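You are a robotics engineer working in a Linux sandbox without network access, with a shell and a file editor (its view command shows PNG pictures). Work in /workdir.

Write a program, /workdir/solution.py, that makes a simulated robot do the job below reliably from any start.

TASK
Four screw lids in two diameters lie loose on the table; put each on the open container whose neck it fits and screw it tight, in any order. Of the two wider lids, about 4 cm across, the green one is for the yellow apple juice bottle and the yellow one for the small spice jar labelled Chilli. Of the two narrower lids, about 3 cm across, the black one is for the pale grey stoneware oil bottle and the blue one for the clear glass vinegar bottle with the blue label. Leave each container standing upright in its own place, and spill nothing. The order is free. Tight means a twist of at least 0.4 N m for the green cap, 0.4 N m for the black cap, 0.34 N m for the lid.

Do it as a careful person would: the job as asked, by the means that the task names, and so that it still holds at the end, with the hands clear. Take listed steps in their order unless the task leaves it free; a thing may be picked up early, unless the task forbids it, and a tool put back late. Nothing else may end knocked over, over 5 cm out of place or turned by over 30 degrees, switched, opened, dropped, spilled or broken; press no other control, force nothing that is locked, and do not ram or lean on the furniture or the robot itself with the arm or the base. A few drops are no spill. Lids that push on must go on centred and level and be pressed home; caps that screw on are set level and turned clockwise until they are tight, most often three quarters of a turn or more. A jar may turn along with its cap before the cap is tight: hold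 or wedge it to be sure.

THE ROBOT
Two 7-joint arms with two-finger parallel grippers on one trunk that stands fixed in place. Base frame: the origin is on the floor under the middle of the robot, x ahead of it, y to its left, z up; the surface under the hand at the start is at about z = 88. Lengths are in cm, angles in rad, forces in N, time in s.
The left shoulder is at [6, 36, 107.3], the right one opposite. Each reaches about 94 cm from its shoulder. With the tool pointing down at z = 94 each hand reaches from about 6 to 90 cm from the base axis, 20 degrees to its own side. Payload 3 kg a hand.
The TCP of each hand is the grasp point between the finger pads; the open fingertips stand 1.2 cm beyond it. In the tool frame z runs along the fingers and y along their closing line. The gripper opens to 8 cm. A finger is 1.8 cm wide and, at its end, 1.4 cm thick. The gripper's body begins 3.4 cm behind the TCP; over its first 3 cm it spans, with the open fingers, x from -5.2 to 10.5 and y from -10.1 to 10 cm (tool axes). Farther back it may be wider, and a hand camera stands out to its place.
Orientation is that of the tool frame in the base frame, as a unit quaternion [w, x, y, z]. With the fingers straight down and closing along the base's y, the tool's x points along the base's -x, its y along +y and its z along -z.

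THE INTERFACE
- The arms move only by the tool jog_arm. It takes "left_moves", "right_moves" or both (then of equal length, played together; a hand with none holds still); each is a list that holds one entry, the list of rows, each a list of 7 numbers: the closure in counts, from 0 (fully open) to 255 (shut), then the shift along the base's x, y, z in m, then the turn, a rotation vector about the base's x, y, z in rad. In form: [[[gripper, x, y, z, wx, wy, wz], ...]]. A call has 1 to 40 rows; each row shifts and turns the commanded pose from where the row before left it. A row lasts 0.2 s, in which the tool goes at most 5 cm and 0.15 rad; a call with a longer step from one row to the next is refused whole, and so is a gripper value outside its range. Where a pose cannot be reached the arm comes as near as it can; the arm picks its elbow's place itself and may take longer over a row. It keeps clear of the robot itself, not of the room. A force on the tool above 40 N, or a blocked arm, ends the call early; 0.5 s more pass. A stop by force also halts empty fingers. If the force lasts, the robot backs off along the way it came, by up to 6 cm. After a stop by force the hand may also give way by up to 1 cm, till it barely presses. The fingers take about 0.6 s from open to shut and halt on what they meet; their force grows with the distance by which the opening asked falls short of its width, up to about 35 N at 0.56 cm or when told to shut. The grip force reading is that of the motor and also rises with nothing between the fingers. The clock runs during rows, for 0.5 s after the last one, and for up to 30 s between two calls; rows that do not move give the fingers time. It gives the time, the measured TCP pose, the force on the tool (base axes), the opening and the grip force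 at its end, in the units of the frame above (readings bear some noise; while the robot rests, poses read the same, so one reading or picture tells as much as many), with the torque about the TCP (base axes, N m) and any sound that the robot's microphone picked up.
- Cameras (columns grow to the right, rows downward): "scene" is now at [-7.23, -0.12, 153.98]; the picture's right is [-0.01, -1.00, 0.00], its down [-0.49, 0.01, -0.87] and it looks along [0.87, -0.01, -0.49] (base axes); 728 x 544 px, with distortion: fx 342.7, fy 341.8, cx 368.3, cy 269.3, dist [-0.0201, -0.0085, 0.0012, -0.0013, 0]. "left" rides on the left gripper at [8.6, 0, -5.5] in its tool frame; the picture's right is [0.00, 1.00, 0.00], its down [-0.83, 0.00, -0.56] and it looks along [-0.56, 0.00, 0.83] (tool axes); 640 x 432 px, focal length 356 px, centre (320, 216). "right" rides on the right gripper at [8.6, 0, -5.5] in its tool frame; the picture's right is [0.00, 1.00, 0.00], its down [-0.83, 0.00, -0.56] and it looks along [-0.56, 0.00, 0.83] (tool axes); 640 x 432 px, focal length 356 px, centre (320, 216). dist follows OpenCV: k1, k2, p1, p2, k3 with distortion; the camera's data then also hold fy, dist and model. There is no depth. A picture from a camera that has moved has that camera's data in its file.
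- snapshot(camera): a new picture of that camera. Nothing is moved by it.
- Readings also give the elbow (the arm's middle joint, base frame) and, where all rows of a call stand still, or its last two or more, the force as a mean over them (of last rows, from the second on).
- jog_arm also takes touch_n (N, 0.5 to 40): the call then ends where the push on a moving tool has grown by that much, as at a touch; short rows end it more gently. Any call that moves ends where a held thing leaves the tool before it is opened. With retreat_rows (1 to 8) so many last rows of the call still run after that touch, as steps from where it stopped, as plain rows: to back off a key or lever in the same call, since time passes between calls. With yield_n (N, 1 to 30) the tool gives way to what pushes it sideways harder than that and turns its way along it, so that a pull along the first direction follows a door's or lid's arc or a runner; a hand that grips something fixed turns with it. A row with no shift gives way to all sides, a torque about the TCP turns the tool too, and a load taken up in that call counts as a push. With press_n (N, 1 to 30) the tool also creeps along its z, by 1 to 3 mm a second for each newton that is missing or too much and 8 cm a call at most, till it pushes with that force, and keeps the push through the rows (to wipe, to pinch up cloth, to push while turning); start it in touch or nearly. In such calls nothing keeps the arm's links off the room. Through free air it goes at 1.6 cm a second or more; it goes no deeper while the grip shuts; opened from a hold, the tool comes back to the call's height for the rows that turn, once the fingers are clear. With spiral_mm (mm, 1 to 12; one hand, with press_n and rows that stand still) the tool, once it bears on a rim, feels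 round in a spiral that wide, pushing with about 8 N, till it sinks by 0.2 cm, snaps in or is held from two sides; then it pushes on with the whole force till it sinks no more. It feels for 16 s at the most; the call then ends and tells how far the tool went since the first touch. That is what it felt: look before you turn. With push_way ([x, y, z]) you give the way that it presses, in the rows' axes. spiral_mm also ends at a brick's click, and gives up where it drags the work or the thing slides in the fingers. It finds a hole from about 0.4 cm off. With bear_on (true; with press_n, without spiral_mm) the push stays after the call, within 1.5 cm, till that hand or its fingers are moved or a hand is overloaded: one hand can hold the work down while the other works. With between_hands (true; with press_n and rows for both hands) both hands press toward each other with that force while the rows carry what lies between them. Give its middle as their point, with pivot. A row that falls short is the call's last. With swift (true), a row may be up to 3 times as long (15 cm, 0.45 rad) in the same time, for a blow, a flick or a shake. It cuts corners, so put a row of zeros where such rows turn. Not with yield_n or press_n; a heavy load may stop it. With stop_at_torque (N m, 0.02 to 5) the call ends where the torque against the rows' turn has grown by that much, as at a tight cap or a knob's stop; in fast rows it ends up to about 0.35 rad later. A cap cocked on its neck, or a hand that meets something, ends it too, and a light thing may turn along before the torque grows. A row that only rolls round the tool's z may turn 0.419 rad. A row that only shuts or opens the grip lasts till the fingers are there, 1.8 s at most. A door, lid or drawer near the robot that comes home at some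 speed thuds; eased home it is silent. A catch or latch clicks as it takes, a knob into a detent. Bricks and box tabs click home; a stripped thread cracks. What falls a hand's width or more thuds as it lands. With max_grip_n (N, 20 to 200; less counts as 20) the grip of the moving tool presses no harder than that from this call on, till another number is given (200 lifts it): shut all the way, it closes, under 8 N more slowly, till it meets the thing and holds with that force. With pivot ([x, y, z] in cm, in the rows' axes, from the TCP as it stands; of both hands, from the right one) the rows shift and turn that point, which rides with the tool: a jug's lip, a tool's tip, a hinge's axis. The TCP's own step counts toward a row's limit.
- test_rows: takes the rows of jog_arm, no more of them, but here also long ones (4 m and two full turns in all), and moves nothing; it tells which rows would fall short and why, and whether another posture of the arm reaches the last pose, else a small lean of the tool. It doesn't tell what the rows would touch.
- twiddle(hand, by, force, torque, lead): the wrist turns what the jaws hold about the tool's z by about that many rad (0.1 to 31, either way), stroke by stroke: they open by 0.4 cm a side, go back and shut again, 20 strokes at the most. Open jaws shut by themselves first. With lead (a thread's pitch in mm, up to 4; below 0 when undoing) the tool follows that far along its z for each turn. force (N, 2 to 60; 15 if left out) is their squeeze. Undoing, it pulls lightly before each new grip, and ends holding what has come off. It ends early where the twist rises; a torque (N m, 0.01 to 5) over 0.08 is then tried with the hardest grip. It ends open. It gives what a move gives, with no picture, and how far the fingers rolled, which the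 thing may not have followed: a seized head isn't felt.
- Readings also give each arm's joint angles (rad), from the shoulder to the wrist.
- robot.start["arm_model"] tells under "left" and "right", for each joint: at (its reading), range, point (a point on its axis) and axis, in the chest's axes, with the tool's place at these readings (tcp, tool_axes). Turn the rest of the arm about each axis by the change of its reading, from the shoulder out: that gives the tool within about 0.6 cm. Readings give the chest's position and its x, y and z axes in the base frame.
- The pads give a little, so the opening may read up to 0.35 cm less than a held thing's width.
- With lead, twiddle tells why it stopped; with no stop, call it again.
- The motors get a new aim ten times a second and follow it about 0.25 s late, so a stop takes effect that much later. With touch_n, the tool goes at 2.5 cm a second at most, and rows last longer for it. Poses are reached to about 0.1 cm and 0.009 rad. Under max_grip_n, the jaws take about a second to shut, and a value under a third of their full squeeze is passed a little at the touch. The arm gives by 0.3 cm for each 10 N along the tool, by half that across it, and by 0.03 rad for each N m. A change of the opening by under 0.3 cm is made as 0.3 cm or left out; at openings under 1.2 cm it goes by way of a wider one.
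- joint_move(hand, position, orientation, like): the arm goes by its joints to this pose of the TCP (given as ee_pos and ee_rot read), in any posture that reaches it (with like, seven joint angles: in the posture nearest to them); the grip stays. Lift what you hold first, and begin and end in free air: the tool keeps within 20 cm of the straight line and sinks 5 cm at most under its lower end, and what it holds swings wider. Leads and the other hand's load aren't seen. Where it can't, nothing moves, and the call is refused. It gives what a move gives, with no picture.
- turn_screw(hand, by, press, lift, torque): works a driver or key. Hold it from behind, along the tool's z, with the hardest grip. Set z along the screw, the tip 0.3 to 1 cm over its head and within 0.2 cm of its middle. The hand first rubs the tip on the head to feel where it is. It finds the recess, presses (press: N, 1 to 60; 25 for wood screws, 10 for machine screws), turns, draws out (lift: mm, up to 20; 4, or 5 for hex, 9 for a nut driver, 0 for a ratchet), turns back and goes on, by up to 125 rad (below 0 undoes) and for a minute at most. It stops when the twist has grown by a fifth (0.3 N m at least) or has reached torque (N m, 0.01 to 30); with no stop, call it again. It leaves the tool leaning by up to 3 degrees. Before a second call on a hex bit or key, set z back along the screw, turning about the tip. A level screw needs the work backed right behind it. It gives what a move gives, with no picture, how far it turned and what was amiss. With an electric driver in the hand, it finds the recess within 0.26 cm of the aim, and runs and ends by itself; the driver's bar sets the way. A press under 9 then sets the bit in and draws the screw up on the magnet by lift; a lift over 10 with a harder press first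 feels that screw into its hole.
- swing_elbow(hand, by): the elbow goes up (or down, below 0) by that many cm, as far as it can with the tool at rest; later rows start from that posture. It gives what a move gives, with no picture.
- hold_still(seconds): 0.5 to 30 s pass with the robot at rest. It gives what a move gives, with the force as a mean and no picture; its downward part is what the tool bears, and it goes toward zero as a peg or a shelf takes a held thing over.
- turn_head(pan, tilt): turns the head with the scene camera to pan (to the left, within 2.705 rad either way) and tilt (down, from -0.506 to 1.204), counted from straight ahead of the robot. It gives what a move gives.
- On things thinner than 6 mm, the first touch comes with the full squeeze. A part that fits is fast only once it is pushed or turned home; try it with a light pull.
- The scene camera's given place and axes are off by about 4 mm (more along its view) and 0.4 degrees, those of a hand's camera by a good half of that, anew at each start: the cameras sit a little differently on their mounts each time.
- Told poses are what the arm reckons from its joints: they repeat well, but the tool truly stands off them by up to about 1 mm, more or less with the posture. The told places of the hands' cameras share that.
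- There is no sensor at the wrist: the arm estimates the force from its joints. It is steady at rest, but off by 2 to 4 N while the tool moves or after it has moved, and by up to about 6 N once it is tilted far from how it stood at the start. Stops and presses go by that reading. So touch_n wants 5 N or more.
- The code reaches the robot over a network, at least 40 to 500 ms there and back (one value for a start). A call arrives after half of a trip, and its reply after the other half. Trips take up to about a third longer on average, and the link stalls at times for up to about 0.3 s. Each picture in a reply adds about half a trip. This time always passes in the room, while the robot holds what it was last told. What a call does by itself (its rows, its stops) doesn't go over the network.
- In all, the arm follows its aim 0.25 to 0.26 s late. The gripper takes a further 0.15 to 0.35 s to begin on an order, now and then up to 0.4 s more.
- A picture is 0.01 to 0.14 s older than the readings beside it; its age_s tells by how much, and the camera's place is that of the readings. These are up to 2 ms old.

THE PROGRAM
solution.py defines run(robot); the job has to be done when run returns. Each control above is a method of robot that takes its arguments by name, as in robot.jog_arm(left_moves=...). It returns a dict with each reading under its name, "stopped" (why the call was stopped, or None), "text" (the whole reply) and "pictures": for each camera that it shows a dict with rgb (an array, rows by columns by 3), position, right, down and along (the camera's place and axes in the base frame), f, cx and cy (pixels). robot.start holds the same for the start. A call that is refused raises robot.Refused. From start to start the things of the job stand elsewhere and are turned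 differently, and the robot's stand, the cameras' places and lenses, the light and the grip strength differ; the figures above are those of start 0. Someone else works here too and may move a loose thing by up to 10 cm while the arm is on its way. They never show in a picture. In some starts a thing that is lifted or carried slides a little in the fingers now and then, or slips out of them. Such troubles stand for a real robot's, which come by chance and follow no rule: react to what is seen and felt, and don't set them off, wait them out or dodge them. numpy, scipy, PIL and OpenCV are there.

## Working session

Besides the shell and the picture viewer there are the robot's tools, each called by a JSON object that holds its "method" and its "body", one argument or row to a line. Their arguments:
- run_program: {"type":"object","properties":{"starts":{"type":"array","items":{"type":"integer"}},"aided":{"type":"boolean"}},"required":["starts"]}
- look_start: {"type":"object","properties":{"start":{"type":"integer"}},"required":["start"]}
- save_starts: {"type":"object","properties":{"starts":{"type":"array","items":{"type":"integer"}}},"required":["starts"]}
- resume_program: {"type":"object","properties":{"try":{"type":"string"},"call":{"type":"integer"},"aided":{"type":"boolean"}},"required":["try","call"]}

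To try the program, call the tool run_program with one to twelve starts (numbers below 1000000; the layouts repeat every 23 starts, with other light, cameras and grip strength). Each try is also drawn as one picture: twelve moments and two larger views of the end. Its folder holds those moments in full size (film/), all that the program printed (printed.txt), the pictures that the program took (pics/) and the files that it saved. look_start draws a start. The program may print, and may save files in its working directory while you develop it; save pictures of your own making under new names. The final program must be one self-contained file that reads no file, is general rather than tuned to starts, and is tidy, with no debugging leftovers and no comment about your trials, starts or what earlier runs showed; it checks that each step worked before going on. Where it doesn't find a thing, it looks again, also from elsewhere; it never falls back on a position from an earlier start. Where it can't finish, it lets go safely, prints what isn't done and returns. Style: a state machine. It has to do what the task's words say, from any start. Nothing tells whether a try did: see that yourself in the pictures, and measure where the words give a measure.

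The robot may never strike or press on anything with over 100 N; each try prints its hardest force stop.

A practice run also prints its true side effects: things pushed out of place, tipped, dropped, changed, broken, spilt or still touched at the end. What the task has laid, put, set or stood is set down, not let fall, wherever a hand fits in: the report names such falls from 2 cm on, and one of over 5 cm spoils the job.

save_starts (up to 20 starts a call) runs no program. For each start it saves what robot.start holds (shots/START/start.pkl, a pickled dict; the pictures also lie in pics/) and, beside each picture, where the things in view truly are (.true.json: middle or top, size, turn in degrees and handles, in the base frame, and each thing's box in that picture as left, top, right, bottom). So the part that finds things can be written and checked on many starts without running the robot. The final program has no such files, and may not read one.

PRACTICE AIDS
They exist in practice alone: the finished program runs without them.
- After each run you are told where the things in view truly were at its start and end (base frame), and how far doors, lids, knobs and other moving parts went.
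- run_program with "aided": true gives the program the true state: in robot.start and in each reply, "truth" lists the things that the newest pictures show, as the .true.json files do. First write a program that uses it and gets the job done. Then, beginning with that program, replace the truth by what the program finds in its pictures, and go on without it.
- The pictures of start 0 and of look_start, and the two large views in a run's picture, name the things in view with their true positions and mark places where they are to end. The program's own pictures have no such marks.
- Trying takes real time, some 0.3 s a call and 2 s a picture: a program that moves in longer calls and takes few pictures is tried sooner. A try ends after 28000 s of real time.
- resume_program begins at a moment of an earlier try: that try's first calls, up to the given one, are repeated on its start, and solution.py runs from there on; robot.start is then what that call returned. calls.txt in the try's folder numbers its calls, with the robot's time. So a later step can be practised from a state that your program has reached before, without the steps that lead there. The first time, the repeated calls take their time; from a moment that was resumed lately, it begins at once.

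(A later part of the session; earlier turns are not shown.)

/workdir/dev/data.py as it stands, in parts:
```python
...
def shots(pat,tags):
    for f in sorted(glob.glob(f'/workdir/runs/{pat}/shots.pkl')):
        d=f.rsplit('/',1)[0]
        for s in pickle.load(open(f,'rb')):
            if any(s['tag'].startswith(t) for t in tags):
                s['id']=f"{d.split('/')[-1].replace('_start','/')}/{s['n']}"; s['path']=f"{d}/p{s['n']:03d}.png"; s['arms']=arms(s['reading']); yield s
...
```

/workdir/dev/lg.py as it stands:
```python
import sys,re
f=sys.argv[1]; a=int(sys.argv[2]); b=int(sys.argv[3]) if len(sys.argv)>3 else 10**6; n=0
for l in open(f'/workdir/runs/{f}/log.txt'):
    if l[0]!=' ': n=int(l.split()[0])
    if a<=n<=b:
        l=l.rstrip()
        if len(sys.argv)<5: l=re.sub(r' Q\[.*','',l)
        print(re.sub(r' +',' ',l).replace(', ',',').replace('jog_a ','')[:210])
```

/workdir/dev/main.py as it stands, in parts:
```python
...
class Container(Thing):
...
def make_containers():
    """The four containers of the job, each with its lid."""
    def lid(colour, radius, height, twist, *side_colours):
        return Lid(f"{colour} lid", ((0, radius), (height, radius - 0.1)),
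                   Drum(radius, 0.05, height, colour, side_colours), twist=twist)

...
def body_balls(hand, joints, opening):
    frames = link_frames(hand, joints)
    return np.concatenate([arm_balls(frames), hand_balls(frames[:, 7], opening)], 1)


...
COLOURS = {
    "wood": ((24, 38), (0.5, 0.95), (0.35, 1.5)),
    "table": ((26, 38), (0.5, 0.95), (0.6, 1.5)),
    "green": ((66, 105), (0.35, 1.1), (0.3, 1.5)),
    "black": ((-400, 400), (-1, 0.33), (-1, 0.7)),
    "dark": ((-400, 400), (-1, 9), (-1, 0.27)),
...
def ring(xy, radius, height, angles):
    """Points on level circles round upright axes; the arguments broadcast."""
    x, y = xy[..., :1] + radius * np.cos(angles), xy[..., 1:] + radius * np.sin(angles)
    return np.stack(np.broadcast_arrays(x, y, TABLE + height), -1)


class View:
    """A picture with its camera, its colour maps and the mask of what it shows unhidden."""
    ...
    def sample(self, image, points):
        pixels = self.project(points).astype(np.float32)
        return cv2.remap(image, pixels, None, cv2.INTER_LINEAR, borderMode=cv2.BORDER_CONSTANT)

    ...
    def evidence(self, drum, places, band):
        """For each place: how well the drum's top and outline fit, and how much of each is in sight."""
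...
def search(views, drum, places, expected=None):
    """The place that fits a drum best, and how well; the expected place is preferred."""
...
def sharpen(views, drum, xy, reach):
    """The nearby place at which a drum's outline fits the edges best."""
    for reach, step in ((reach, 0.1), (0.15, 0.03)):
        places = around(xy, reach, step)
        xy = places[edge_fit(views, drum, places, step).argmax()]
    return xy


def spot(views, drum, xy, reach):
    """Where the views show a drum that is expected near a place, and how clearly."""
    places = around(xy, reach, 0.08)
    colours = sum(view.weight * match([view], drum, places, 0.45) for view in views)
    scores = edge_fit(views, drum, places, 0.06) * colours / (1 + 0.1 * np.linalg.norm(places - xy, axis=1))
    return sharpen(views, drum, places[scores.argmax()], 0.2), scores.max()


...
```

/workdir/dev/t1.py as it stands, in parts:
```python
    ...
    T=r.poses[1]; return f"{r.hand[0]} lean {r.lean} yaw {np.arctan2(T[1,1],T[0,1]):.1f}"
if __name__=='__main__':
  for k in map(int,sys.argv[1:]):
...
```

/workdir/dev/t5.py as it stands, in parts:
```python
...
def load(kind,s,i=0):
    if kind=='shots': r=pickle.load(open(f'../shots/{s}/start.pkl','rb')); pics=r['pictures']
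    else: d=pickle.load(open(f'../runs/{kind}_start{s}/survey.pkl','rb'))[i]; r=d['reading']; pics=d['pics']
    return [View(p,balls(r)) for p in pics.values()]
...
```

```bash
cd /workdir/dev; cp main.py ../solution.py; grep -n "stop\|STOP\|locate\|left the" ../runs/033_start214/log.txt | grep -v "stop_at" | cut -c1-220 | head -60; ls ../runs/033_start214/pics | head -80
```

```text
256:191 t423 carry:oil jog_a l g255 n26 d[-0.06 12.13  0.06] w0.00 {'touch_n': 10} -> [59.05, 11.88, 110.31] F[1.5, -0.3, 1.2] T0.17 w2.56/34.6  stopped in row 6 (left hand): the force on the tool changed by as much Q[0.
258:192 t424 release jog_a l g255 n5 d[ 0.    0.   -1.06] w0.00 {'touch_n': 10} -> [59.05, 11.81, 110.32] F[1.8, -1.2, 1.2] T0.13 w2.56/35.1  stopped in row 3 (left hand): the force on the tool changed by as much Q[0.1, 
374:279 t612 carry:oil jog_a l g255 n23 d[-0.19 10.66  0.06] w0.01 {'touch_n': 10} -> [59.16, 14.05, 110.8] F[1.6, -2.6, 1.7] T0.09 w0.0/25.1  stopped in row 7 (left hand): the held thing left the tool; the comman Q[0.1,
000_left.json
000_left.png
000_right.json
000_right.png
000_scene.json
000_scene.png
007_scene.json
007_scene.png
008_left.json
008_left.png
009_right.json
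009_right.png
013_left.json
013_left.png
014_scene.json
014_scene.png
020_right.json
020_right.png
021_scene.json
021_scene.png
030_right.json
030_right.png
052_left.json
052_left.png
057_scene.json
057_scene.png
058_left.json
058_left.png
059_right.json
059_right.png
071_scene.json
071_scene.png
072_left.json
072_left.png
073_right.json
073_right.png
080_left.json
080_left.png
093_right.json
093_right.png
102_left.json
102_left.png
143_scene.json
143_scene.png
144_left.json
144_left.png
145_right.json
145_right.png
151_left.json
151_left.png
163_right.json
163_right.png
171_left.json
171_left.png
212_scene.json
212_scene.png
213_left.json
213_left.png
214_right.json
214_right.png
219_left.json
219_left.png
231_scene.json
231_scene.png
232_left.json
232_left.png
233_right.json
233_right.png
238_left.json
238_left.png
250_right.json
250_right.png
258_left.json
258_left.png
306_scene.json
306_scene.png
307_left.json
307_left.png
308_right.json
308_right.png
```

```bash
cd /workdir/dev; python3 lg.py 033_start214 184 200; echo; python3 lg.py 033_start214 268 300; echo; python3 lg.py 033_start214 10 50; cat spy.py
```

```text
184 t411 carry joint l -> [58.9,10.0,120.02] F[1.7,-1.3,0.4] T0.11 w4.58/0.1 
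185 t414 carry l g108 n6 d[-0.01 -0.05 -4.27] w0.00 -> [58.86,9.95,115.81] F[1.4,0.6,-0.1] T-0.01 w4.58/0.1 
186 snap left carry:oil
187 t416 carry:oil l g108 n6 d[ 0.2 -0.11 -4.06] w0.00 -> [59.13,9.78,111.69] F[0.5,-0.2,1.1] T0.18 w4.58/0.0 
188 t418 carry:oil l g108 n6 d[-0.07 0.06 -2.44] w-0.00 -> [59.04,9.84,109.27] F[1.7,-0.7,0.7] T0.1 w4.58/0.1 
189 t420 carry:oil l g255 n3 d[0. 0. 0.] w0.00 -> [59.04,9.85,109.28] F[1.9,-0.1,0.4] T0.11 w2.59/34.7 
190 t421 carry:oil l g255 n4 d[ 0.02 -0.01 0.87] w0.00 -> [59.06,9.87,110.09] F[0.1,-0.8,-7.3] T0.03 w2.57/35.4 
 oil [59.0,10.0,99.5] tilt 1 yaw -90.0
191 t423 carry:oil l g255 n26 d[-0.06 12.13 0.06] w0.00 {'touch_n': 10} -> [59.05,11.88,110.31] F[1.5,-0.3,1.2] T0.17 w2.56/34.6 stopped in row 6 (left hand): the force on the tool changed by as much
 oil [59.2,11.6,98.7] tilt 1 yaw -90.0
192 t424 release l g255 n5 d[ 0. 0. -1.06] w0.00 {'touch_n': 10} -> [59.05,11.81,110.32] F[1.8,-1.2,1.2] T0.13 w2.56/35.1 stopped in row 3 (left hand): the force on the tool changed by as much
193 t426 release l g108 n3 d[0. 0. 0.] w0.00 -> [59.06,11.92,110.3] F[2.8,0.4,1.0] T0.15 w4.65/0.0 
194 t428 release l g108 n8 d[0. 0. 9.7] w0.00 -> [59.03,11.92,120.03] F[1.5,-0.5,-0.4] T0.05 w4.65/0.1 
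195 t430 release joint l -> [49.73,27.37,129.0] F[1.1,-0.6,1.0] T0.08 w4.65/0.1 
196 t432 release joint l -> [36.07,38.2,131.84] F[2.3,0.0,0.7] T-0.03 w4.65/0.0 
197 snap scene survey
198 snap left survey
199 snap right survey
200 t438 fetch l g67 n3 d[0. 0. 0.] w0.00 -> [36.07,38.23,131.86] F[0.5,0.4,-0.1] T0.02 w5.86/0.1 

268 snap left survey
269 snap right survey
270 t596 carry l g108 n3 d[0. 0. 0.] w0.00 -> [36.13,38.21,131.87] F[0.8,0.0,0.3] T0.24 w4.6/0.1 
271 t598 carry joint l -> [49.92,26.56,128.57] F[-0.2,0.4,0.5] T0.0 w4.6/0.1 
272 t600 carry joint l -> [59.05,11.19,120.01] F[2.0,0.7,1.4] T0.12 w4.6/0.0 
273 t602 carry l g108 n6 d[-0.03 0.09 -4.26] w-0.00 -> [58.98,11.4,115.74] F[0.2,0.5,-0.1] T0.1 w4.6/0.1 
274 snap left carry:oil
275 t604 carry:oil l g108 n6 d[ 0.21 -0.04 -3.99] w-0.00 -> [59.17,11.3,111.72] F[-0.1,-1.0,1.3] T0.05 w4.6/0.0 
276 t606 carry:oil l g108 n6 d[ 0.02 0.06 -2.47] w-0.00 -> [59.2,11.42,109.31] F[1.7,-1.3,0.0] T0.13 w4.6/0.2 
277 t608 carry:oil l g255 n3 d[0. 0. 0.] w0.00 -> [59.2,11.43,109.33] F[2.0,-0.8,0.1] T0.15 w2.57/35.6 
278 t609 carry:oil l g255 n4 d[-0.01 -0.07 0.82] w-0.00 -> [59.19,11.34,110.09] F[0.1,-1.0,-0.9] T0.01 w2.6/0.1 
279 t612 carry:oil l g255 n23 d[-0.19 10.66 0.06] w0.01 {'touch_n': 10} -> [59.16,14.05,110.8] F[1.6,-2.6,1.7] T0.09 w0.0/25.1 stopped in row 7 (left hand): the held thing left the tool; the comman
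 oil [58.8,11.7,98.7] tilt 2 yaw -101.0
280 t613 release l g108 n3 d[0. 0. 0.] w0.00 -> [59.15,14.01,110.84] F[1.5,-1.6,1.5] T0.1 w4.62/0.1 
 oil [58.6,11.4,98.6] tilt 0 yaw -101.0
281 t616 release l g108 n8 d[0. 0. 9.16] w0.01 -> [59.12,14.0,120.02] F[1.6,-0.5,0.1] T0.0 w4.62/0.1 
282 t618 release joint l -> [49.58,28.07,128.77] F[0.5,0.0,0.8] T0.06 w4.62/0.2 
283 t620 release joint l -> [36.09,38.15,131.84] F[1.1,0.7,0.6] T0.17 w4.62/0.2 
284 snap scene survey
285 snap left survey
286 snap right survey
287 t626 carry l g108 n3 d[0. 0. 0.] w0.00 -> [36.1,38.15,131.83] F[1.2,0.7,0.6] T0.17 w4.62/0.2 
288 t627 carry joint l -> [49.94,28.41,128.83] F[-0.2,0.3,1.5] T0.07 w4.62/0.1 
289 t630 carry joint l -> [58.57,11.44,120.0] F[-0.2,-1.2,1.6] T0.15 w4.62/0.1 
290 t632 carry l g108 n6 d[-0.02 -0.18 -4.25] w-0.00 -> [58.52,11.05,115.78] F[1.1,-1.1,1.3] T0.17 w4.62/0.2 
291 snap left carry:oil
292 t635 carry:oil l g108 n6 d[ 0.13 0.24 -4.03] w0.01 -> [58.71,11.35,111.69] F[-0.1,-0.4,1.9] T0.08 w4.62/0.0 
293 t637 carry:oil l g108 n6 d[-0.06 -0.06 -2.44] w-0.00 -> [58.61,11.28,109.26] F[1.2,-0.4,0.7] T0.15 w4.62/0.0 
294 t638 carry:oil l g255 n3 d[0. 0. 0.] w0.00 -> [58.63,11.3,109.27] F[1.6,-0.1,0.8] T0.14 w2.59/34.6 
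295 t640 carry:oil l g255 n4 d[ 0.02 -0.01 0.88] w-0.00 -> [58.66,11.25,110.12] F[1.6,-1.0,-7.4] T0.09 w2.59/34.9 
 oil [58.6,11.3,99.5] tilt 0 yaw -101.0
296 t645 carry:oil l g255 n23 d[ 0.34 10.75 0.03] w-0.00 {'touch_n': 10} -> [59.14,22.01,110.1] F[1.3,-0.9,-5.3] T0.12 w2.59/34.7 
 oil [59.1,22.0,99.5] tilt 0 yaw -101.0
297 t647 release l g255 n4 d[ 0. 0. -0.85] w0.00 {'touch_n': 10} -> [59.16,22.0,109.27] F[1.1,-1.1,-5.1] T0.12 w2.59/34.9 
 oil [59.1,22.0,98.7] tilt 0 yaw -101.0
298 t648 release l g108 n3 d[0. 0. 0.] w0.00 -> [59.17,22.01,109.26] F[0.4,-1.3,1.3] T0.1 w4.59/0.0 
299 t651 release l g108 n9 d[ 0. 0. 10.74] w-0.00 -> [59.08,22.04,119.97] F[1.2,-1.0,-0.4] T0.09 w4.59/0.1 
300 t652 release joint l -> [48.78,32.56,128.23] F[1.5,-0.5,1.9] T-0.01 w4.59/0.0 

10 t16 survey joint l -> [43.87,21.94,130.06] F[0.9,-1.1,-0.8] T0.11 w8.0/0.1 
11 snap left survey
12 snap scene survey
13 t18 survey joint l -> [40.59,30.64,131.67] F[1.4,-1.2,1.1] T0.04 w8.0/0.1 
14 t20 survey joint l -> [36.12,38.19,131.87] F[0.6,0.4,-0.2] T0.08 w8.0/0.0 
15 t21 survey joint r -> [40.52,-30.63,131.77] F[-0.8,-0.1,0.5] T0.03 w8.0/0.0 
16 t22 survey joint r -> [43.78,-22.02,130.04] F[-0.1,-0.2,-1.2] T-0.07 w8.0/0.0 
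17 snap right survey
18 snap scene survey
19 t24 survey joint r -> [40.56,-30.67,131.69] F[-0.9,0.7,-0.5] T-0.14 w8.0/0.1 
20 t26 survey joint r -> [36.15,-38.22,131.88] F[-0.5,0.7,-0.9] T-0.15 w8.0/0.1 
21 t37 fetch r g64 n3 d[0. 0. 0.] w0.00 -> [36.15,-38.19,131.89] F[-1.7,0.8,-1.4] T-0.11 w6.01/0.1 
22 t39 fetch joint r -> [51.77,-10.03,132.95] F[-1.2,-0.1,0.9] T0.1 w6.01/0.0 
23 t42 fetch joint r -> [44.94,24.87,119.96] F[-0.7,0.0,-1.3] T-0.02 w6.01/0.0 
24 t48 fetch r g64 n28 d[ -0.02 0.01 -23.72] w-0.00 -> [44.96,24.85,96.19] F[-1.2,0.9,-0.4] T0.08 w6.01/0.1 
25 snap right fetch:green
26 t50 fetch:green r g64 n6 d[-0.04 0.19 -3.95] w-0.00 -> [44.89,25.06,92.27] F[-1.0,1.3,0.2] T-0.01 w6.01/0.0 
27 t52 fetch:green r g64 n6 d[ 0.03 -0.02 -2.53] w0.01 -> [44.93,25.06,89.75] F[-1.3,0.9,-0.7] T0.09 w6.01/0.1 
28 t54 fetch:green r g255 n3 d[0. 0. 0.] w0.00 -> [44.93,25.06,89.77] F[-1.3,0.8,-0.7] T0.09 w3.85/34.9 
29 t59 fetch:green r g255 n22 d[ 0. 0. 30.23] w-0.00 -> [44.87,25.08,120.02] F[-0.5,1.1,-1.2] T-0.07 w3.85/34.8 
 green [45.0,25.0,119.1] tilt 1 yaw -90.0
30 t61 fetch:green joint r -> [51.95,-10.22,133.29] F[0.2,1.7,-1.2] T0.01 w3.83/34.9 
 green [52.0,-10.4,132.4] tilt 13 yaw -66.0
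31 t64 fetch:green joint r -> [36.14,-38.24,131.88] F[-0.8,2.0,-0.7] T0.09 w3.83/34.8 
 green [36.2,-38.2,130.9] tilt 4 yaw -39.0
32 t65 hold l g0 n3 d[0. 0. 0.] w0.00 -> [36.11,38.18,131.88] F[-0.2,0.9,0.4] T0.0 w8.0/0.1 
33 joint_move REFUSED it found no way there; nothing moved [ 0.68 -1.07 -0.49 2.37 1.22 0.75 -0.39]
34 joint_move REFUSED it found no way there; nothing moved [ 0.48 -0.97 -0.94 2.27 1.15 0.99 -0.3 ]
35 t68 hold joint l -> [28.91,16.08,147.48] F[-0.5,0.7,-1.2] T0.0 w8.0/0.0 
36 joint_move REFUSED it found no way there; nothing moved [ 0.78 -1.56 0.01 2.34 1.86 0.16 -0.25]
37 joint_move REFUSED it found no way there; nothing moved [ 1.11 -1.29 -0.67 2.7 1.61 1.17 0.14]
38 joint_move REFUSED it found no way there; nothing moved [ 0.27 -1.53 -0.72 2.33 2.01 1.01 -0.08]
39 t71 hold joint l -> [21.21,27.07,173.32] F[-1.4,-3.7,-3.9] T-0.18 w8.0/0.1 
40 t73 hold joint l -> [45.56,23.26,121.97] F[-0.2,1.8,0.3] T-0.16 w8.0/0.0 
41 t80 hold l g0 n30 d[ 0.01 0.03 -25.67] w0.00 -> [45.54,23.27,96.2] F[-0.2,1.2,-0.3] T0.05 w8.0/0.1 
42 snap left hold:apple
43 t85 release l g0 n19 d[ 0.03 0.02 25.8 ] w-0.00 -> [45.53,23.32,121.91] F[-0.7,1.2,-0.6] T-0.11 w8.0/0.0 
44 t88 release joint l -> [41.48,30.65,147.81] F[-0.8,0.7,-1.5] T0.07 w8.0/0.1 
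45 t90 release joint l -> [36.08,38.23,131.84] F[0.3,-0.1,-0.8] T0.12 w8.0/0.0 
46 snap scene survey
47 snap left survey
48 snap right survey
49 t98 put_down joint r -> [53.0,-6.32,132.66] F[-1.1,1.8,-1.1] T0.02 w3.83/35.0 
 green [53.2,-6.5,131.8] tilt 24 yaw 18.0
50 t100 put_down joint r -> [44.04,30.92,119.94] F[-0.6,1.1,-0.6] T0.12 w3.83/34.8 
 green [44.3,31.1,119.0] tilt 21 yaw 68.0
"""Development wrapper: logs every call, with truth if aided."""
import pickle,numpy as np,time,main
from main import *
from col import key
np.set_printoptions(precision=2,suppress=True,linewidth=250)
class Spy:
    def __init__(s,robot):
        start=robot.start
        if 'left' not in start.get('pictures',{}) or 'right' not in start['pictures']:
            start=dict(robot.hold_still(seconds=0.5)); start['pictures']={c:robot.snapshot(camera=c)['pictures'][c] for c in HANDS}
        s.r=robot; s.start=start; s.Refused=robot.Refused; s.log=open('log.txt','w'); s.truth={}; s.n=0; s.h='left'; s.last=start; s.job=None; s.tag=''; s.shots=[]; s.note(robot.start)
    def note(s,r):
        for t in r.get('truth',[]):
            k=key(t)
            if k:
                old=s.truth.get(k); s.truth[k]=t
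                if old is None or np.abs(np.subtract(old['centre'],t['centre'])).max()>0.15 or abs(old['tilt']-t['tilt'])>1: s.log.write(f"      {k} {t['centre']} tilt {t['tilt']} yaw {t['yaw']}\n")
    def __getattr__(s,name):
        f=getattr(s.r,name)
        def g(**k):
            s.n+=1
            try: r=f(**k)
            except s.Refused as e: s.log.write(f'{s.n} {name} REFUSED {e} {np.round(k.get("like",0),2)}\n'); s.log.flush(); raise
            if name=='snapshot':
                s.log.write(f"{s.n} snap {k['camera']} {s.tag}\n"); s.note(r)
                s.shots.append(dict(n=s.n,tag=s.tag,cam=k['camera'],pic={a:b for a,b in r['pictures'][k['camera']].items() if a!='rgb'},reading={a:b for a,b in s.last.items() if a not in('pictures','text','truth')},truth=dict(s.truth)))
                import cv2; cv2.imwrite(f'p{s.n:03d}.png',r['pictures'][k['camera']]['rgb'][...,::-1]); pickle.dump(s.shots,open('shots.pkl','wb'))
            else:
                s.last=r; h=s.h=k.get('hand') or ('left' if 'left_moves' in k else 'right' if 'right_moves' in k else s.h); m=k.get(h+'_moves'); o={a:b for a,b in k.items() if a not in(h+'_moves','hand','position','orientation','like','pivot','push_way')}
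                d=f"g{m[0][0][0]} n{len(m[0])} d{(np.sum(m[0],0)[1:4]*100).round(2)} w{np.sum(m[0],0)[6]:.2f}" if m else ''
                x=''
                if s.job and s.job.held[OTHER[h]] is not None and s.job.held[OTHER[h]].from_the_side:
                    oh=OTHER[h]; x=f" | {r[oh+'_ee_pos']} F{r[oh+'_ft_force']} T{r[oh+'_wrist_torque'][2]}"
                snd=[v for a,v in r.items() if 'sound' in a and v]
                s.log.write(f"{s.n} t{r['t']:.0f} {s.tag} {name[:5]} {h[0]} {d} {o or ''} -> {r[h+'_ee_pos']} F{r[h+'_ft_force']} T{r[h+'_wrist_torque'][2]} w{r[h+'_grip_width']}/{r[h+'_grasp_force']}{x} {snd or ''} {(r['stopped'] or '')[:70]} Q{np.round(r[h+'_joint angles'],1).tolist()}\n"); s.note(r)
            s.log.flush(); return r
        return g
def tkey(t): return t.drum.colour if isinstance(t,Lid) else t.name.split()[0]
def tagged(cls):
    for st in State:
        n=st.name.lower()
        if hasattr(cls,n):
            def w(self,f=getattr(cls,n),n=n):
                self.arms.robot.tag=n; self.arms.robot.job=self; return f(self)
            setattr(cls,n,w)
    return cls
```

```bash
cd /workdir/dev; grep -h "g255" ../runs/*/log.txt | python3 -c "
import sys,re,collections
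c=collections.Counter()
for l in sys.stdin:
    m=re.search(r' w([\d.]+)/([\d.]+)',l)
    if m and float(m[1])>1.5:
        f=float(m[2]); c[int(f//5)*5]+=1
        if f<15: print(re.sub(r' Q\[.*','',l.strip())[:200])
print(sorted(c.items()))
" | tail -30; python3 lg.py 033_start214 0 9; grep -n "fetch:black" ../runs/033_start214/log.txt | head -3 | cut -c1-150; ls ../runs/033_start214/p*.png | head -30
```

```text
536 t1449 put_down jog_a l g255 n32 d[  0.05   0.02 -27.72] w0.00  -> [67.99, -10.96, 103.57] F[-0.8, -0.7, -0.1] T0.32 w1.96/0.1  stopped in row 19 (left hand): the held thing left the tool; the comm
231 t508 fetch:yellow jog_a r g255 n22 d[ 0.    0.   30.25] w0.00  -> [49.94, 0.93, 105.01] F[-1.5, -0.8, 0.1] T-0.07 w2.82/0.0  stopped in row 11 (right hand): the held thing left the tool; the comm
143 t356 fetch:blue jog_a r g255 n22 d[ 0.    0.   30.42] w0.00  -> [49.84, -18.06, 119.08] F[-1.1, 0.8, 1.0] T-0.02 w1.97/0.1  stopped in row 21 (right hand): the held thing left the tool; the comm
278 t609 carry:oil jog_a l g255 n4 d[-0.01 -0.07  0.82] w-0.00  -> [59.19, 11.34, 110.09] F[0.1, -1.0, -0.9] T0.01 w2.6/0.1  
[(0, 4), (25, 762), (30, 2490), (35, 1581), (40, 1283), (45, 113)]
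 apple [50.2,17.3,97.9] tilt 0 yaw -87.0
 oil [59.0,10.0,98.6] tilt 0 yaw -90.0
 vinegar [46.6,-26.6,99.6] tilt 0 yaw -3.0
 spice [52.1,-1.7,93.0] tilt 0 yaw 123.0
 green [45.0,25.0,88.8] tilt 0 yaw -90.0
 blue [45.0,-18.0,88.9] tilt 0 yaw -90.0
 black [45.0,10.0,88.8] tilt 0 yaw -90.0
 yellow [45.0,-4.0,88.9] tilt 0 yaw -90.0
1 t1 turn_ l {'pan': 0,'tilt': 0.8} -> [52.43,24.29,125.36] F[0.0,0.0,0.0] T0.0 w8.0/0.0 
2 t3 survey joint l -> [44.84,32.28,129.95] F[1.1,0.2,0.3] T0.15 w8.0/0.0 
3 t4 survey joint l -> [36.12,38.19,131.83] F[1.3,0.3,1.1] T0.09 w8.0/0.0 
4 t6 survey joint r -> [47.15,-30.04,131.58] F[-0.7,0.6,-0.7] T-0.16 w8.0/0.1 
5 t8 survey joint r -> [36.07,-38.23,131.86] F[-0.7,-0.2,-0.3] T0.11 w8.0/0.1 
6 snap scene survey
7 snap left survey
8 snap right survey
9 t14 survey joint l -> [40.61,30.65,131.75] F[1.2,-0.1,2.5] T-0.06 w8.0/0.0 
433:333 snap right fetch:black
468:368 snap right fetch:black
469:369 t773 fetch:black jog_a r g89 n6 d[ 0.    0.02 -3.98] w-0.00  -> [44.82, 9.97, 92.26] F[-0.1, 0.7, 0.9] T0.03 w5.2/0.1   Q[0.0, 0.4, 0.9, 2.1, 
../runs/033_start214/p006.png
../runs/033_start214/p007.png
../runs/033_start214/p008.png
../runs/033_start214/p011.png
../runs/033_start214/p012.png
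../runs/033_start214/p017.png
../runs/033_start214/p018.png
../runs/033_start214/p025.png
../runs/033_start214/p042.png
../runs/033_start214/p046.png
../runs/033_start214/p047.png
../runs/033_start214/p048.png
../runs/033_start214/p057.png
../runs/033_start214/p058.png
../runs/033_start214/p059.png
../runs/033_start214/p064.png
../runs/033_start214/p075.png
../runs/033_start214/p082.png
../runs/033_start214/p117.png
../runs/033_start214/p118.png
../runs/033_start214/p119.png
../runs/033_start214/p124.png
../runs/033_start214/p135.png
../runs/033_start214/p142.png
../runs/033_start214/p179.png
../runs/033_start214/p180.png
../runs/033_start214/p181.png
../runs/033_start214/p186.png
../runs/033_start214/p197.png
../runs/033_start214/p198.png
```

View /workdir/runs/033_start214/p042.png

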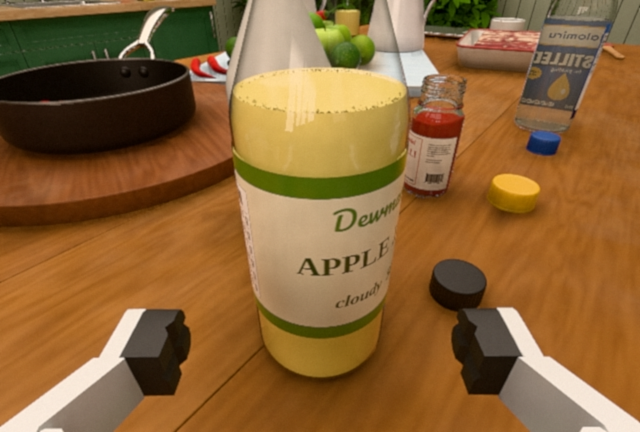

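```bash
cd /workdir/dev; ls; ls ../runs/*/shots.pkl | wc -l; ls ../shots | wc -l; cat > /tmp/a.py <<'EOF'
import sys; sys.path.insert(0,'/workdir/dev')
from main import *
import pickle
np.set_printoptions(precision=2,suppress=True)
d='/workdir/runs/033_start214'
S=pickle.load(open(d+'/shots.pkl','rb'))
C={c.name.split()[0]:c for c in make_containers()}; C.update({c.lid.drum.colour:c.lid for c in make_containers()})
for s in S:
    if ':' not in s['tag'] or s['tag'].startswith('seat'): continue
    k=s['tag'].split(':')[-1]; t=C[k]
    pic=dict(s['pic'],rgb=cv2.imread(f"{d}/p{s['n']:03d}.png")[...,::-1])
    r=s['reading']; h=s['cam']
    v=View(pic,body_balls(h,np.array(r[h+'_joint angles']),r[h+'_grip_width'])[0])
    xy=np.array(s['truth'][k]['centre'][:2])
    p,sc=spot([v],t.drum,xy,4)
    e=v.evidence(t.drum,p[None],0.45)[...,0]
    hue,sat,val=v.channels; wood=(abs(hue-31)<9)&(sat>0.5)
    print(s['n'],s['tag'],h,p-xy,'%.2f'%sc,e.ravel(),'wood',np.median(v.rgb[wood],0),np.median(hue[wood]),np.median(sat[wood]))
EOF
OMP_NUM_THREADS=1 python3 /tmp/a.py
```

```text
__pycache__
aided1.py
aided2.py
aided2_sol.py
build.py
cal.py
col.py
data.py
ed.py
endsheet.py
entries.pkl
fault.py
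fault2.py
fault3.py
geo_view.py
kin.py
kin0.py
layouts.json
lg.py
list.py
main.py
maps
ov.py
parts
probe.py
prof.py
shape.py
spy.py
summ.py
t0.py
t1.py
t10.py
t11.py
t12.py
t13.py
t14.py
t15.py
t16.py
t17.py
t18.py
t19.py
t2.py
t20.py
t21.py
t22.py
t23.py
t24.py
t25.py
t26.py
t27.py
t28.py
t29.py
t3.py
t30.py
t31.py
t32.py
t33.py
t34.py
t35.py
t36.py
t37.py
t38.py
t39.py
t4.py
t5.py
t6.py
t7.py
t8.py
t9.py
v1.py
xb.py
71
40
25 fetch:green right [-0.03  0.  ] 0.37 [1.   0.78 1.   1.  ] wood [0.55 0.35 0.11] 31.923756 0.7994302
42 hold:apple left [ 0.06 -0.24] 0.05 [0.23 0.03 1.   1.  ] wood [0.6  0.36 0.13] 29.396591 0.7804122
64 fetch:green left [-0.37 -0.01] 0.22 [1.   0.58 1.   1.  ] wood [0.54 0.32 0.1 ] 30.005302 0.8226103
75 hold:apple right [-0.03 -0.05] 0.27 [1.   0.17 1.   1.  ] wood [0.59 0.38 0.15] 31.51384 0.7457298
124 fetch:blue left [-0.05  0.05] 0.36 [1.   0.79 1.   1.  ] wood [0.57 0.34 0.11] 29.621758 0.79780555
135 hold:vinegar right [0.   0.03] 0.31 [1.   0.51 1.   1.  ] wood [0.64 0.41 0.17] 31.003311 0.72747946
186 carry:oil left [-0.03 -0.11] 0.44 [0.74 0.47 1.   1.  ] wood [0.67 0.4  0.16] 29.264763 0.7580555
204 fetch:yellow left [-0.43  0.11] 0.29 [0.79 0.66 1.   1.  ] wood [0.6  0.36 0.12] 29.762955 0.7966828
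215 hold:spice right [0.04 0.08] 0.30 [0.68 0.52 1.   1.  ] wood [0.57 0.36 0.15] 30.99825 0.7448288
274 carry:oil left [ 0.01 -0.11] 0.41 [0.73 0.45 1.   1.  ] wood [0.62 0.38 0.14] 29.297485 0.7628145
291 carry:oil left [-0.03 -0.05] 0.40 [0.76 0.43 1.   1.  ] wood [0.59 0.36 0.14] 29.314003 0.7672372
333 fetch:black right [ 0.02 -0.05] 0.04 [0.   0.65 1.   1.  ] wood [0.52 0.32 0.1 ] 32.146507 0.81236476
368 fetch:black right [-0.03 -0.05] 0.53 [0.85 0.76 1.   1.  ] wood [0.54 0.34 0.1 ] 32.042984 0.81159294
379 hold:oil left [-0.03 -0.4 ] 0.26 [1.   0.32 1.   1.  ] wood [0.56 0.33 0.11] 29.464695 0.79671454
457 carry:oil left [ 0.   -0.08] 0.41 [0.75 0.44 1.   1.  ] wood [0.61 0.37 0.14] 29.399197 0.75804126
```

View /workdir/runs/033_start214/p333.png

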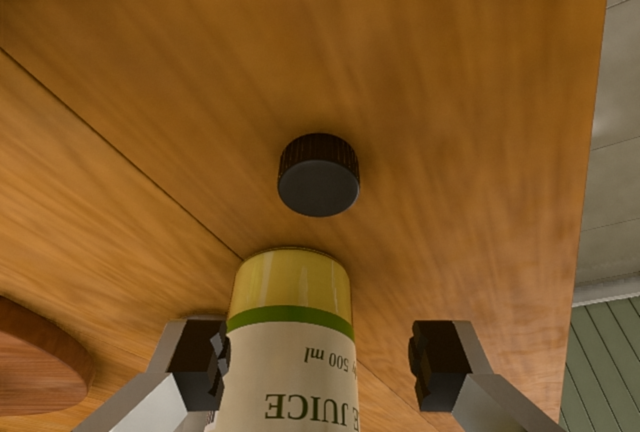

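```bash
cd /workdir/dev; cat > t40.py <<'EOF'
"""colour statistics of tops and sides in close views"""
import sys,glob; sys.path.insert(0,'/workdir/dev')
from main import *
import pickle
np.set_printoptions(precision=2,suppress=True,linewidth=200)
C={c.name.split()[0]:c for c in make_containers()}; C.update({c.lid.drum.colour:c.lid for c in make_containers()})
def closeups():
  for f in sorted(glob.glob('/workdir/runs/*/shots.pkl')):
    d=f[:-10]
    try: S=pickle.load(open(f,'rb'))
    except Exception: continue
    for s in S:
        if ':' not in s['tag'] or s['tag'].split(':')[0] not in('fetch','hold','carry') or s['cam']=='scene': continue
        k=s['tag'].split(':')[-1]
        if k not in C or k not in s['truth']: continue
        t=C[k]; tr=s['truth']
        if tr[k]['tilt']>5: continue
        if isinstance(t,Container) and t.lid.drum.colour in tr and np.linalg.norm(np.subtract(tr[t.lid.drum.colour]['centre'],tr[k]['centre'])[:2])<1 and s['tag'].startswith('carry'): continue
        im=cv2.imread(f"{d}/p{s['n']:03d}.png")
        if im is None: continue
        r=s['reading']; h=s['cam']
        yield d.split('/')[-1],s['n'],s['tag'].split(':')[0],k,dict(s['pic'],rgb=im[...,::-1]),body_balls(h,np.array(r[h+'_joint angles']),r[h+'_grip_width'])[0],np.array(tr[k]['centre'][:2])
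if __name__=='__main__':
    rows={}
    for d,n,st,k,pic,balls,xy in closeups():
        v=View(pic,balls); t=C[k]; dr=t.drum
        p=sharpen([v],dr,xy,0.4)[None]
        top=np.concatenate([ring(p,sh*dr.radius,dr.high,np.arange(c)*2*np.pi/c) for sh,c in((0.25,3),(0.65,7))],1)
        hue,sat,val=v.channels; wood=(abs(hue-31)<9)&(sat>0.5)
        rows.setdefault((k,st),[]).append((d,n,*[np.median(v.sample(c,top)) for c in v.channels],np.median(hue[wood]),np.median(sat[wood]),*v.evidence(dr,p,0.45)[0,:,0]))
    pickle.dump(rows,open('/tmp/rows.pkl','wb'))
    for key,r in sorted(rows.items()):
        a=np.array([x[2:] for x in r],float); print(key,len(r))
        for q in (0,3,50,97,100): print('   ',q,np.percentile(a,q,axis=0))
EOF
time OMP_NUM_THREADS=1 OPENBLAS_NUM_THREADS=1 python3 t40.py
```

```text
('apple', 'carry') 8
    0 [44.99  0.36  1.45 30.76  0.68  0.7   0.26]
    3 [45.5   0.37  1.45 30.82  0.68  0.73  0.3 ]
    50 [49.28  0.41  1.51 31.37  0.72  0.89  0.59]
    97 [52.93  0.43  1.54 32.81  0.75  0.94  0.77]
    100 [53.43  0.43  1.54 33.07  0.75  0.95  0.81]
('apple', 'hold') 67
    0 [32.35  0.01  1.09 28.32  0.6   0.24  0.03]
    3 [42.29  0.2   1.22 28.62  0.64  0.32  0.18]
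    50 [48.86  0.43  1.47 31.19  0.7   1.    0.38]
    97 [55.3   0.5   1.7  33.31  0.76  1.    0.61]
    100 [59.84  0.54  1.73 33.32  0.78  1.    0.66]
('black', 'carry') 3
    0 [18.02  0.04  0.23 31.41  0.73  1.    0.92]
    3 [22.04  0.04  0.23 31.46  0.73  1.    0.92]
    50 [84.96  0.05  0.23 32.2   0.75  1.    0.92]
    97 [91.4   0.05  0.25 32.21  0.75  1.    0.93]
    100 [91.81  0.05  0.25 32.21  0.75  1.    0.93]
('black', 'fetch') 69
    0 [-14.34   0.02   0.22  29.13   0.66   0.     0.64]
    3 [11.52  0.02  0.23 29.16  0.71  0.5   0.8 ]
    50 [39.35  0.1   0.33 31.92  0.77  1.    0.95]
    97 [213.29   0.33   0.52  33.94   0.82   1.     0.99]
    100 [217.06   0.45   0.54  34.24   0.84   1.     1.  ]
('blue', 'carry') 5
    0 [214.65   0.67   0.76  30.37   0.73   1.     0.77]
    3 [214.84   0.67   0.78  30.42   0.73   1.     0.77]
    50 [216.63   0.73   0.91  30.82   0.77   1.     0.95]
    97 [219.01   0.82   1.08  31.46   0.8    1.     0.96]
    100 [219.23   0.82   1.08  31.52   0.8    1.     0.96]
('blue', 'fetch') 74
    0 [46.55  0.41  0.85 29.09  0.64  0.    0.  ]
    3 [46.63  0.43  0.94 29.12  0.68  0.    0.  ]
    50 [220.45   0.53   1.03  31.4    0.74   1.     0.92]
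    97 [224.7    0.9    1.33  33.8    0.8    1.     1.  ]
    100 [225.27   0.9    1.34  33.93   0.82   1.     1.  ]
('green', 'carry') 2
    0 [81.31  0.75  0.71 30.98  0.69  1.    0.77]
    3 [81.35  0.75  0.72 30.98  0.69  1.    0.77]
    50 [82.01  0.75  0.73 31.05  0.69  1.    0.77]
    97 [82.67  0.75  0.74 31.11  0.69  1.    0.77]
    100 [82.72  0.75  0.74 31.11  0.69  1.    0.77]
('green', 'fetch') 68
    0 [74.05  0.52  0.73 29.89  0.66  1.    0.58]
    3 [77.46  0.55  0.76 30.01  0.7   1.    0.71]
    50 [82.18  0.65  0.83 31.82  0.77  1.    0.87]
    97 [89.14  0.83  0.9  33.85  0.82  1.    0.99]
    100 [89.73  0.86  0.94 34.53  0.83  1.    1.  ]
('oil', 'carry') 14
    0 [28.86  0.03  0.94 29.26  0.63  0.73  0.43]
    3 [29.48  0.03  0.95 29.28  0.64  0.73  0.44]
    50 [34.39  0.13  1.06 30.52  0.72  0.97  0.86]
    97 [99.26  0.26  1.1  31.71  0.77  1.    0.94]
    100 [129.03   0.26   1.1   31.72   0.77   1.     0.95]
('oil', 'hold') 66
    0 [ 5.5   0.02  0.97 28.39  0.6   0.9   0.32]
    3 [27.56  0.02  0.98 29.02  0.63  1.    0.54]
    50 [42.7   0.08  1.08 31.1   0.69  1.    0.69]
    97 [154.97   0.18   1.29  33.12   0.76   1.     0.79]
    100 [171.14   0.21   1.35  33.75   0.8    1.     0.79]
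('spice', 'carry') 24
    0 [10.06  0.71  0.73 29.31  0.67  0.47  0.21]
    3 [10.21  0.72  0.76 29.66  0.67  0.49  0.27]
    50 [13.03  0.81  0.83 31.    0.73  0.71  0.51]
    97 [19.86  0.9   0.88 33.71  0.78  0.83  0.7 ]
    100 [20.45  0.91  0.88 33.71  0.78  0.85  0.72]
('spice', 'hold') 67
    0 [ 8.71  0.56  0.69 27.75  0.59  0.47  0.24]
    3 [ 9.24  0.61  0.73 27.81  0.64  0.51  0.26]
    50 [11.05  0.76  0.96 30.7   0.69  0.76  0.56]
    97 [13.44  0.87  1.02 33.02  0.76  0.95  0.74]
    100 [14.29  0.88  1.07 33.75  0.77  1.    0.76]
('vinegar', 'carry') 7
    0 [29.43  0.25  0.59 28.21  0.65  0.86  0.39]
    3 [29.76  0.25  0.6  28.23  0.65  0.86  0.4 ]
    50 [42.84  0.27  0.64 31.89  0.7   0.96  0.5 ]
    97 [44.23  0.33  0.68 33.28  0.72  1.    0.6 ]
    100 [44.36  0.33  0.68 33.34  0.72  1.    0.61]
('vinegar', 'hold') 64
    0 [31.72  0.08  0.55 28.19  0.6   0.9   0.27]
    3 [33.59  0.09  0.58 28.21  0.62  0.92  0.3 ]
    50 [47.16  0.14  0.67 31.03  0.69  1.    0.46]
    97 [88.24  0.34  0.82 33.18  0.75  1.    0.66]
    100 [130.39   0.39   0.88  33.94   0.79   1.     0.69]
('yellow', 'fetch') 62
    0 [39.34  0.58  1.4  29.47  0.63  0.79  0.66]
    3 [40.42  0.61  1.42 29.9   0.68  0.97  0.7 ]
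    50 [43.54  0.73  1.55 31.5   0.74  1.    0.82]
    97 [46.19  0.86  1.64 33.53  0.8   1.    0.97]
    100 [46.53  0.96  1.67 33.67  0.8   1.    0.99]
real	0m18.745s
user	0m16.045s
sys	0m0.745s
```

```bash
cd /workdir/dev; cat > t41.py <<'EOF'
import sys; sys.path.insert(0,'/workdir/dev')
import main
from t40 import *
base=dict(COLOURS)
def run(name,shift,cols):
    COLOURS.clear(); COLOURS.update(base); COLOURS.update(cols); rng=np.random.default_rng(0); pos={}; neg={}
    for d,n,st,k,pic,balls,xy in DATA:
        if 'fault' in d: continue
        v=View(pic,balls); dr=C[k].drum
        if shift:
            hue,sat,val=v.channels; wood=(abs(hue-31)<7)&(sat>0.5)
            v.channels=(hue+(31.5-np.median(hue[wood]))*shift,sat,val)
        p,sc=spot([v],dr,xy+rng.normal(0,0.3,2),2); pos.setdefault(k,[]).append((sc,np.linalg.norm(p-xy),d,n))
        for j in range(2):
            a=rng.uniform(0,7); e=xy+rng.uniform(5,10)*np.array([np.cos(a),np.sin(a)])
            p,sc=spot([v],dr,e,1.5); neg.setdefault(k,[]).append(sc)
    print(name)
    for k in sorted(pos):
        s=sorted(pos[k]); print('  %-8s'%k,'pos',np.array([x[0] for x in s[:7]]),'%.2f'%s[len(s)//2][0],'err>0.6:',sum(x[1]>0.6 for x in s),'neg',np.sort(neg[k])[::-1][:5])
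    sys.stdout.flush()
DATA=[x for x in closeups()]
if sys.argv[1]=='a':
    run('current',0,{})
    run('shift',1,{})
else:
    cols={'black':((-400,400),(-1,0.45),(-1,0.7)),'juice':((40,68),(0.2,0.62),(0.9,9))}
    run('cols',0,cols)
    run('cols+shift',1,cols)
EOF
export OMP_NUM_THREADS=1 OPENBLAS_NUM_THREADS=1; (time python3 t41.py a > /tmp/a.txt) 2>&1 & python3 t41.py b > /tmp/b.txt; wait; cat /tmp/a.txt /tmp/b.txt
```

```text
real	2m59.878s
user	2m51.491s
sys	0m7.161s
current
  apple    pos [0.05 0.16 0.17 0.18 0.18 0.18 0.18] 0.33 err>0.6: 5 neg [0.08 0.08 0.08 0.08 0.07]
  black    pos [0.04 0.22 0.22 0.3  0.36 0.37 0.37] 0.55 err>0.6: 0 neg [0.06 0.02 0.01 0.01 0.01]
  blue     pos [0.   0.   0.   0.   0.32 0.33 0.34] 0.49 err>0.6: 4 neg [0.1  0.08 0.07 0.06 0.06]
  green    pos [0.19 0.2  0.22 0.23 0.24 0.25 0.26] 0.35 err>0.6: 2 neg [0.04 0.04 0.01 0.01 0.  ]
  oil      pos [0.26 0.27 0.27 0.28 0.31 0.32 0.33] 0.41 err>0.6: 4 neg [0.18 0.17 0.15 0.14 0.14]
  spice    pos [0.15 0.22 0.23 0.23 0.23 0.23 0.24] 0.31 err>0.6: 11 neg [0.11 0.07 0.07 0.06 0.05]
  vinegar  pos [0.21 0.23 0.23 0.24 0.24 0.24 0.25] 0.30 err>0.6: 4 neg [0.16 0.14 0.14 0.14 0.13]
  yellow   pos [0.28 0.29 0.29 0.33 0.33 0.35 0.35] 0.49 err>0.6: 2 neg [0.01 0.01 0.01 0.01 0.  ]
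shift
  apple    pos [0.13 0.19 0.2  0.21 0.21 0.22 0.22] 0.34 err>0.6: 4 neg [0.11 0.08 0.08 0.08 0.08]
  black    pos [0.04 0.22 0.22 0.3  0.36 0.37 0.37] 0.55 err>0.6: 0 neg [0.06 0.02 0.01 0.01 0.01]
  blue     pos [0.   0.   0.   0.   0.32 0.33 0.34] 0.49 err>0.6: 4 neg [0.11 0.07 0.07 0.06 0.06]
  green    pos [0.19 0.2  0.22 0.23 0.24 0.25 0.25] 0.35 err>0.6: 2 neg [0.04 0.04 0.01 0.01 0.01]
  oil      pos [0.26 0.27 0.27 0.29 0.31 0.32 0.33] 0.41 err>0.6: 4 neg [0.18 0.18 0.15 0.14 0.14]
  spice    pos [0.16 0.21 0.22 0.22 0.23 0.23 0.24] 0.31 err>0.6: 12 neg [0.1  0.07 0.07 0.06 0.05]
  vinegar  pos [0.2  0.23 0.23 0.24 0.24 0.24 0.25] 0.30 err>0.6: 4 neg [0.16 0.14 0.14 0.14 0.13]
  yellow   pos [0.29 0.29 0.33 0.33 0.34 0.35 0.35] 0.49 err>0.6: 2 neg [0.01 0.01 0.01 0.01 0.  ]
cols
  apple    pos [0.14 0.19 0.2  0.2  0.2  0.21 0.24] 0.35 err>0.6: 4 neg [0.1  0.08 0.08 0.08 0.08]
  black    pos [0.31 0.33 0.33 0.37 0.37 0.37 0.38] 0.56 err>0.6: 0 neg [0.07 0.04 0.04 0.03 0.02]
  blue     pos [0.   0.   0.   0.   0.32 0.33 0.34] 0.49 err>0.6: 4 neg [0.1  0.08 0.07 0.06 0.06]
  green    pos [0.19 0.2  0.22 0.23 0.24 0.25 0.26] 0.35 err>0.6: 2 neg [0.04 0.04 0.01 0.01 0.  ]
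  oil      pos [0.26 0.27 0.27 0.28 0.31 0.32 0.33] 0.41 err>0.6: 4 neg [0.18 0.17 0.15 0.14 0.14]
  spice    pos [0.15 0.22 0.23 0.23 0.23 0.23 0.24] 0.31 err>0.6: 11 neg [0.11 0.07 0.07 0.06 0.05]
  vinegar  pos [0.21 0.23 0.23 0.24 0.24 0.24 0.25] 0.30 err>0.6: 4 neg [0.16 0.14 0.14 0.14 0.13]
  yellow   pos [0.28 0.29 0.29 0.33 0.33 0.35 0.35] 0.49 err>0.6: 2 neg [0.01 0.01 0.01 0.01 0.  ]
cols+shift
  apple    pos [0.17 0.19 0.2  0.2  0.21 0.21 0.24] 0.35 err>0.6: 4 neg [0.11 0.09 0.08 0.08 0.08]
  black    pos [0.31 0.33 0.33 0.37 0.37 0.37 0.38] 0.56 err>0.6: 0 neg [0.07 0.04 0.04 0.03 0.02]
  blue     pos [0.   0.   0.   0.   0.32 0.33 0.34] 0.49 err>0.6: 4 neg [0.11 0.07 0.07 0.06 0.06]
  green    pos [0.19 0.2  0.22 0.23 0.24 0.25 0.25] 0.35 err>0.6: 2 neg [0.04 0.04 0.01 0.01 0.01]
  oil      pos [0.26 0.27 0.27 0.29 0.31 0.32 0.33] 0.41 err>0.6: 4 neg [0.18 0.18 0.15 0.14 0.14]
  spice    pos [0.16 0.21 0.22 0.22 0.23 0.23 0.24] 0.31 err>0.6: 12 neg [0.1  0.07 0.07 0.06 0.05]
  vinegar  pos [0.2  0.23 0.23 0.24 0.24 0.24 0.25] 0.30 err>0.6: 4 neg [0.16 0.14 0.14 0.14 0.13]
  yellow   pos [0.29 0.29 0.33 0.33 0.34 0.35 0.35] 0.49 err>0.6: 2 neg [0.01 0.01 0.01 0.01 0.  ]
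```

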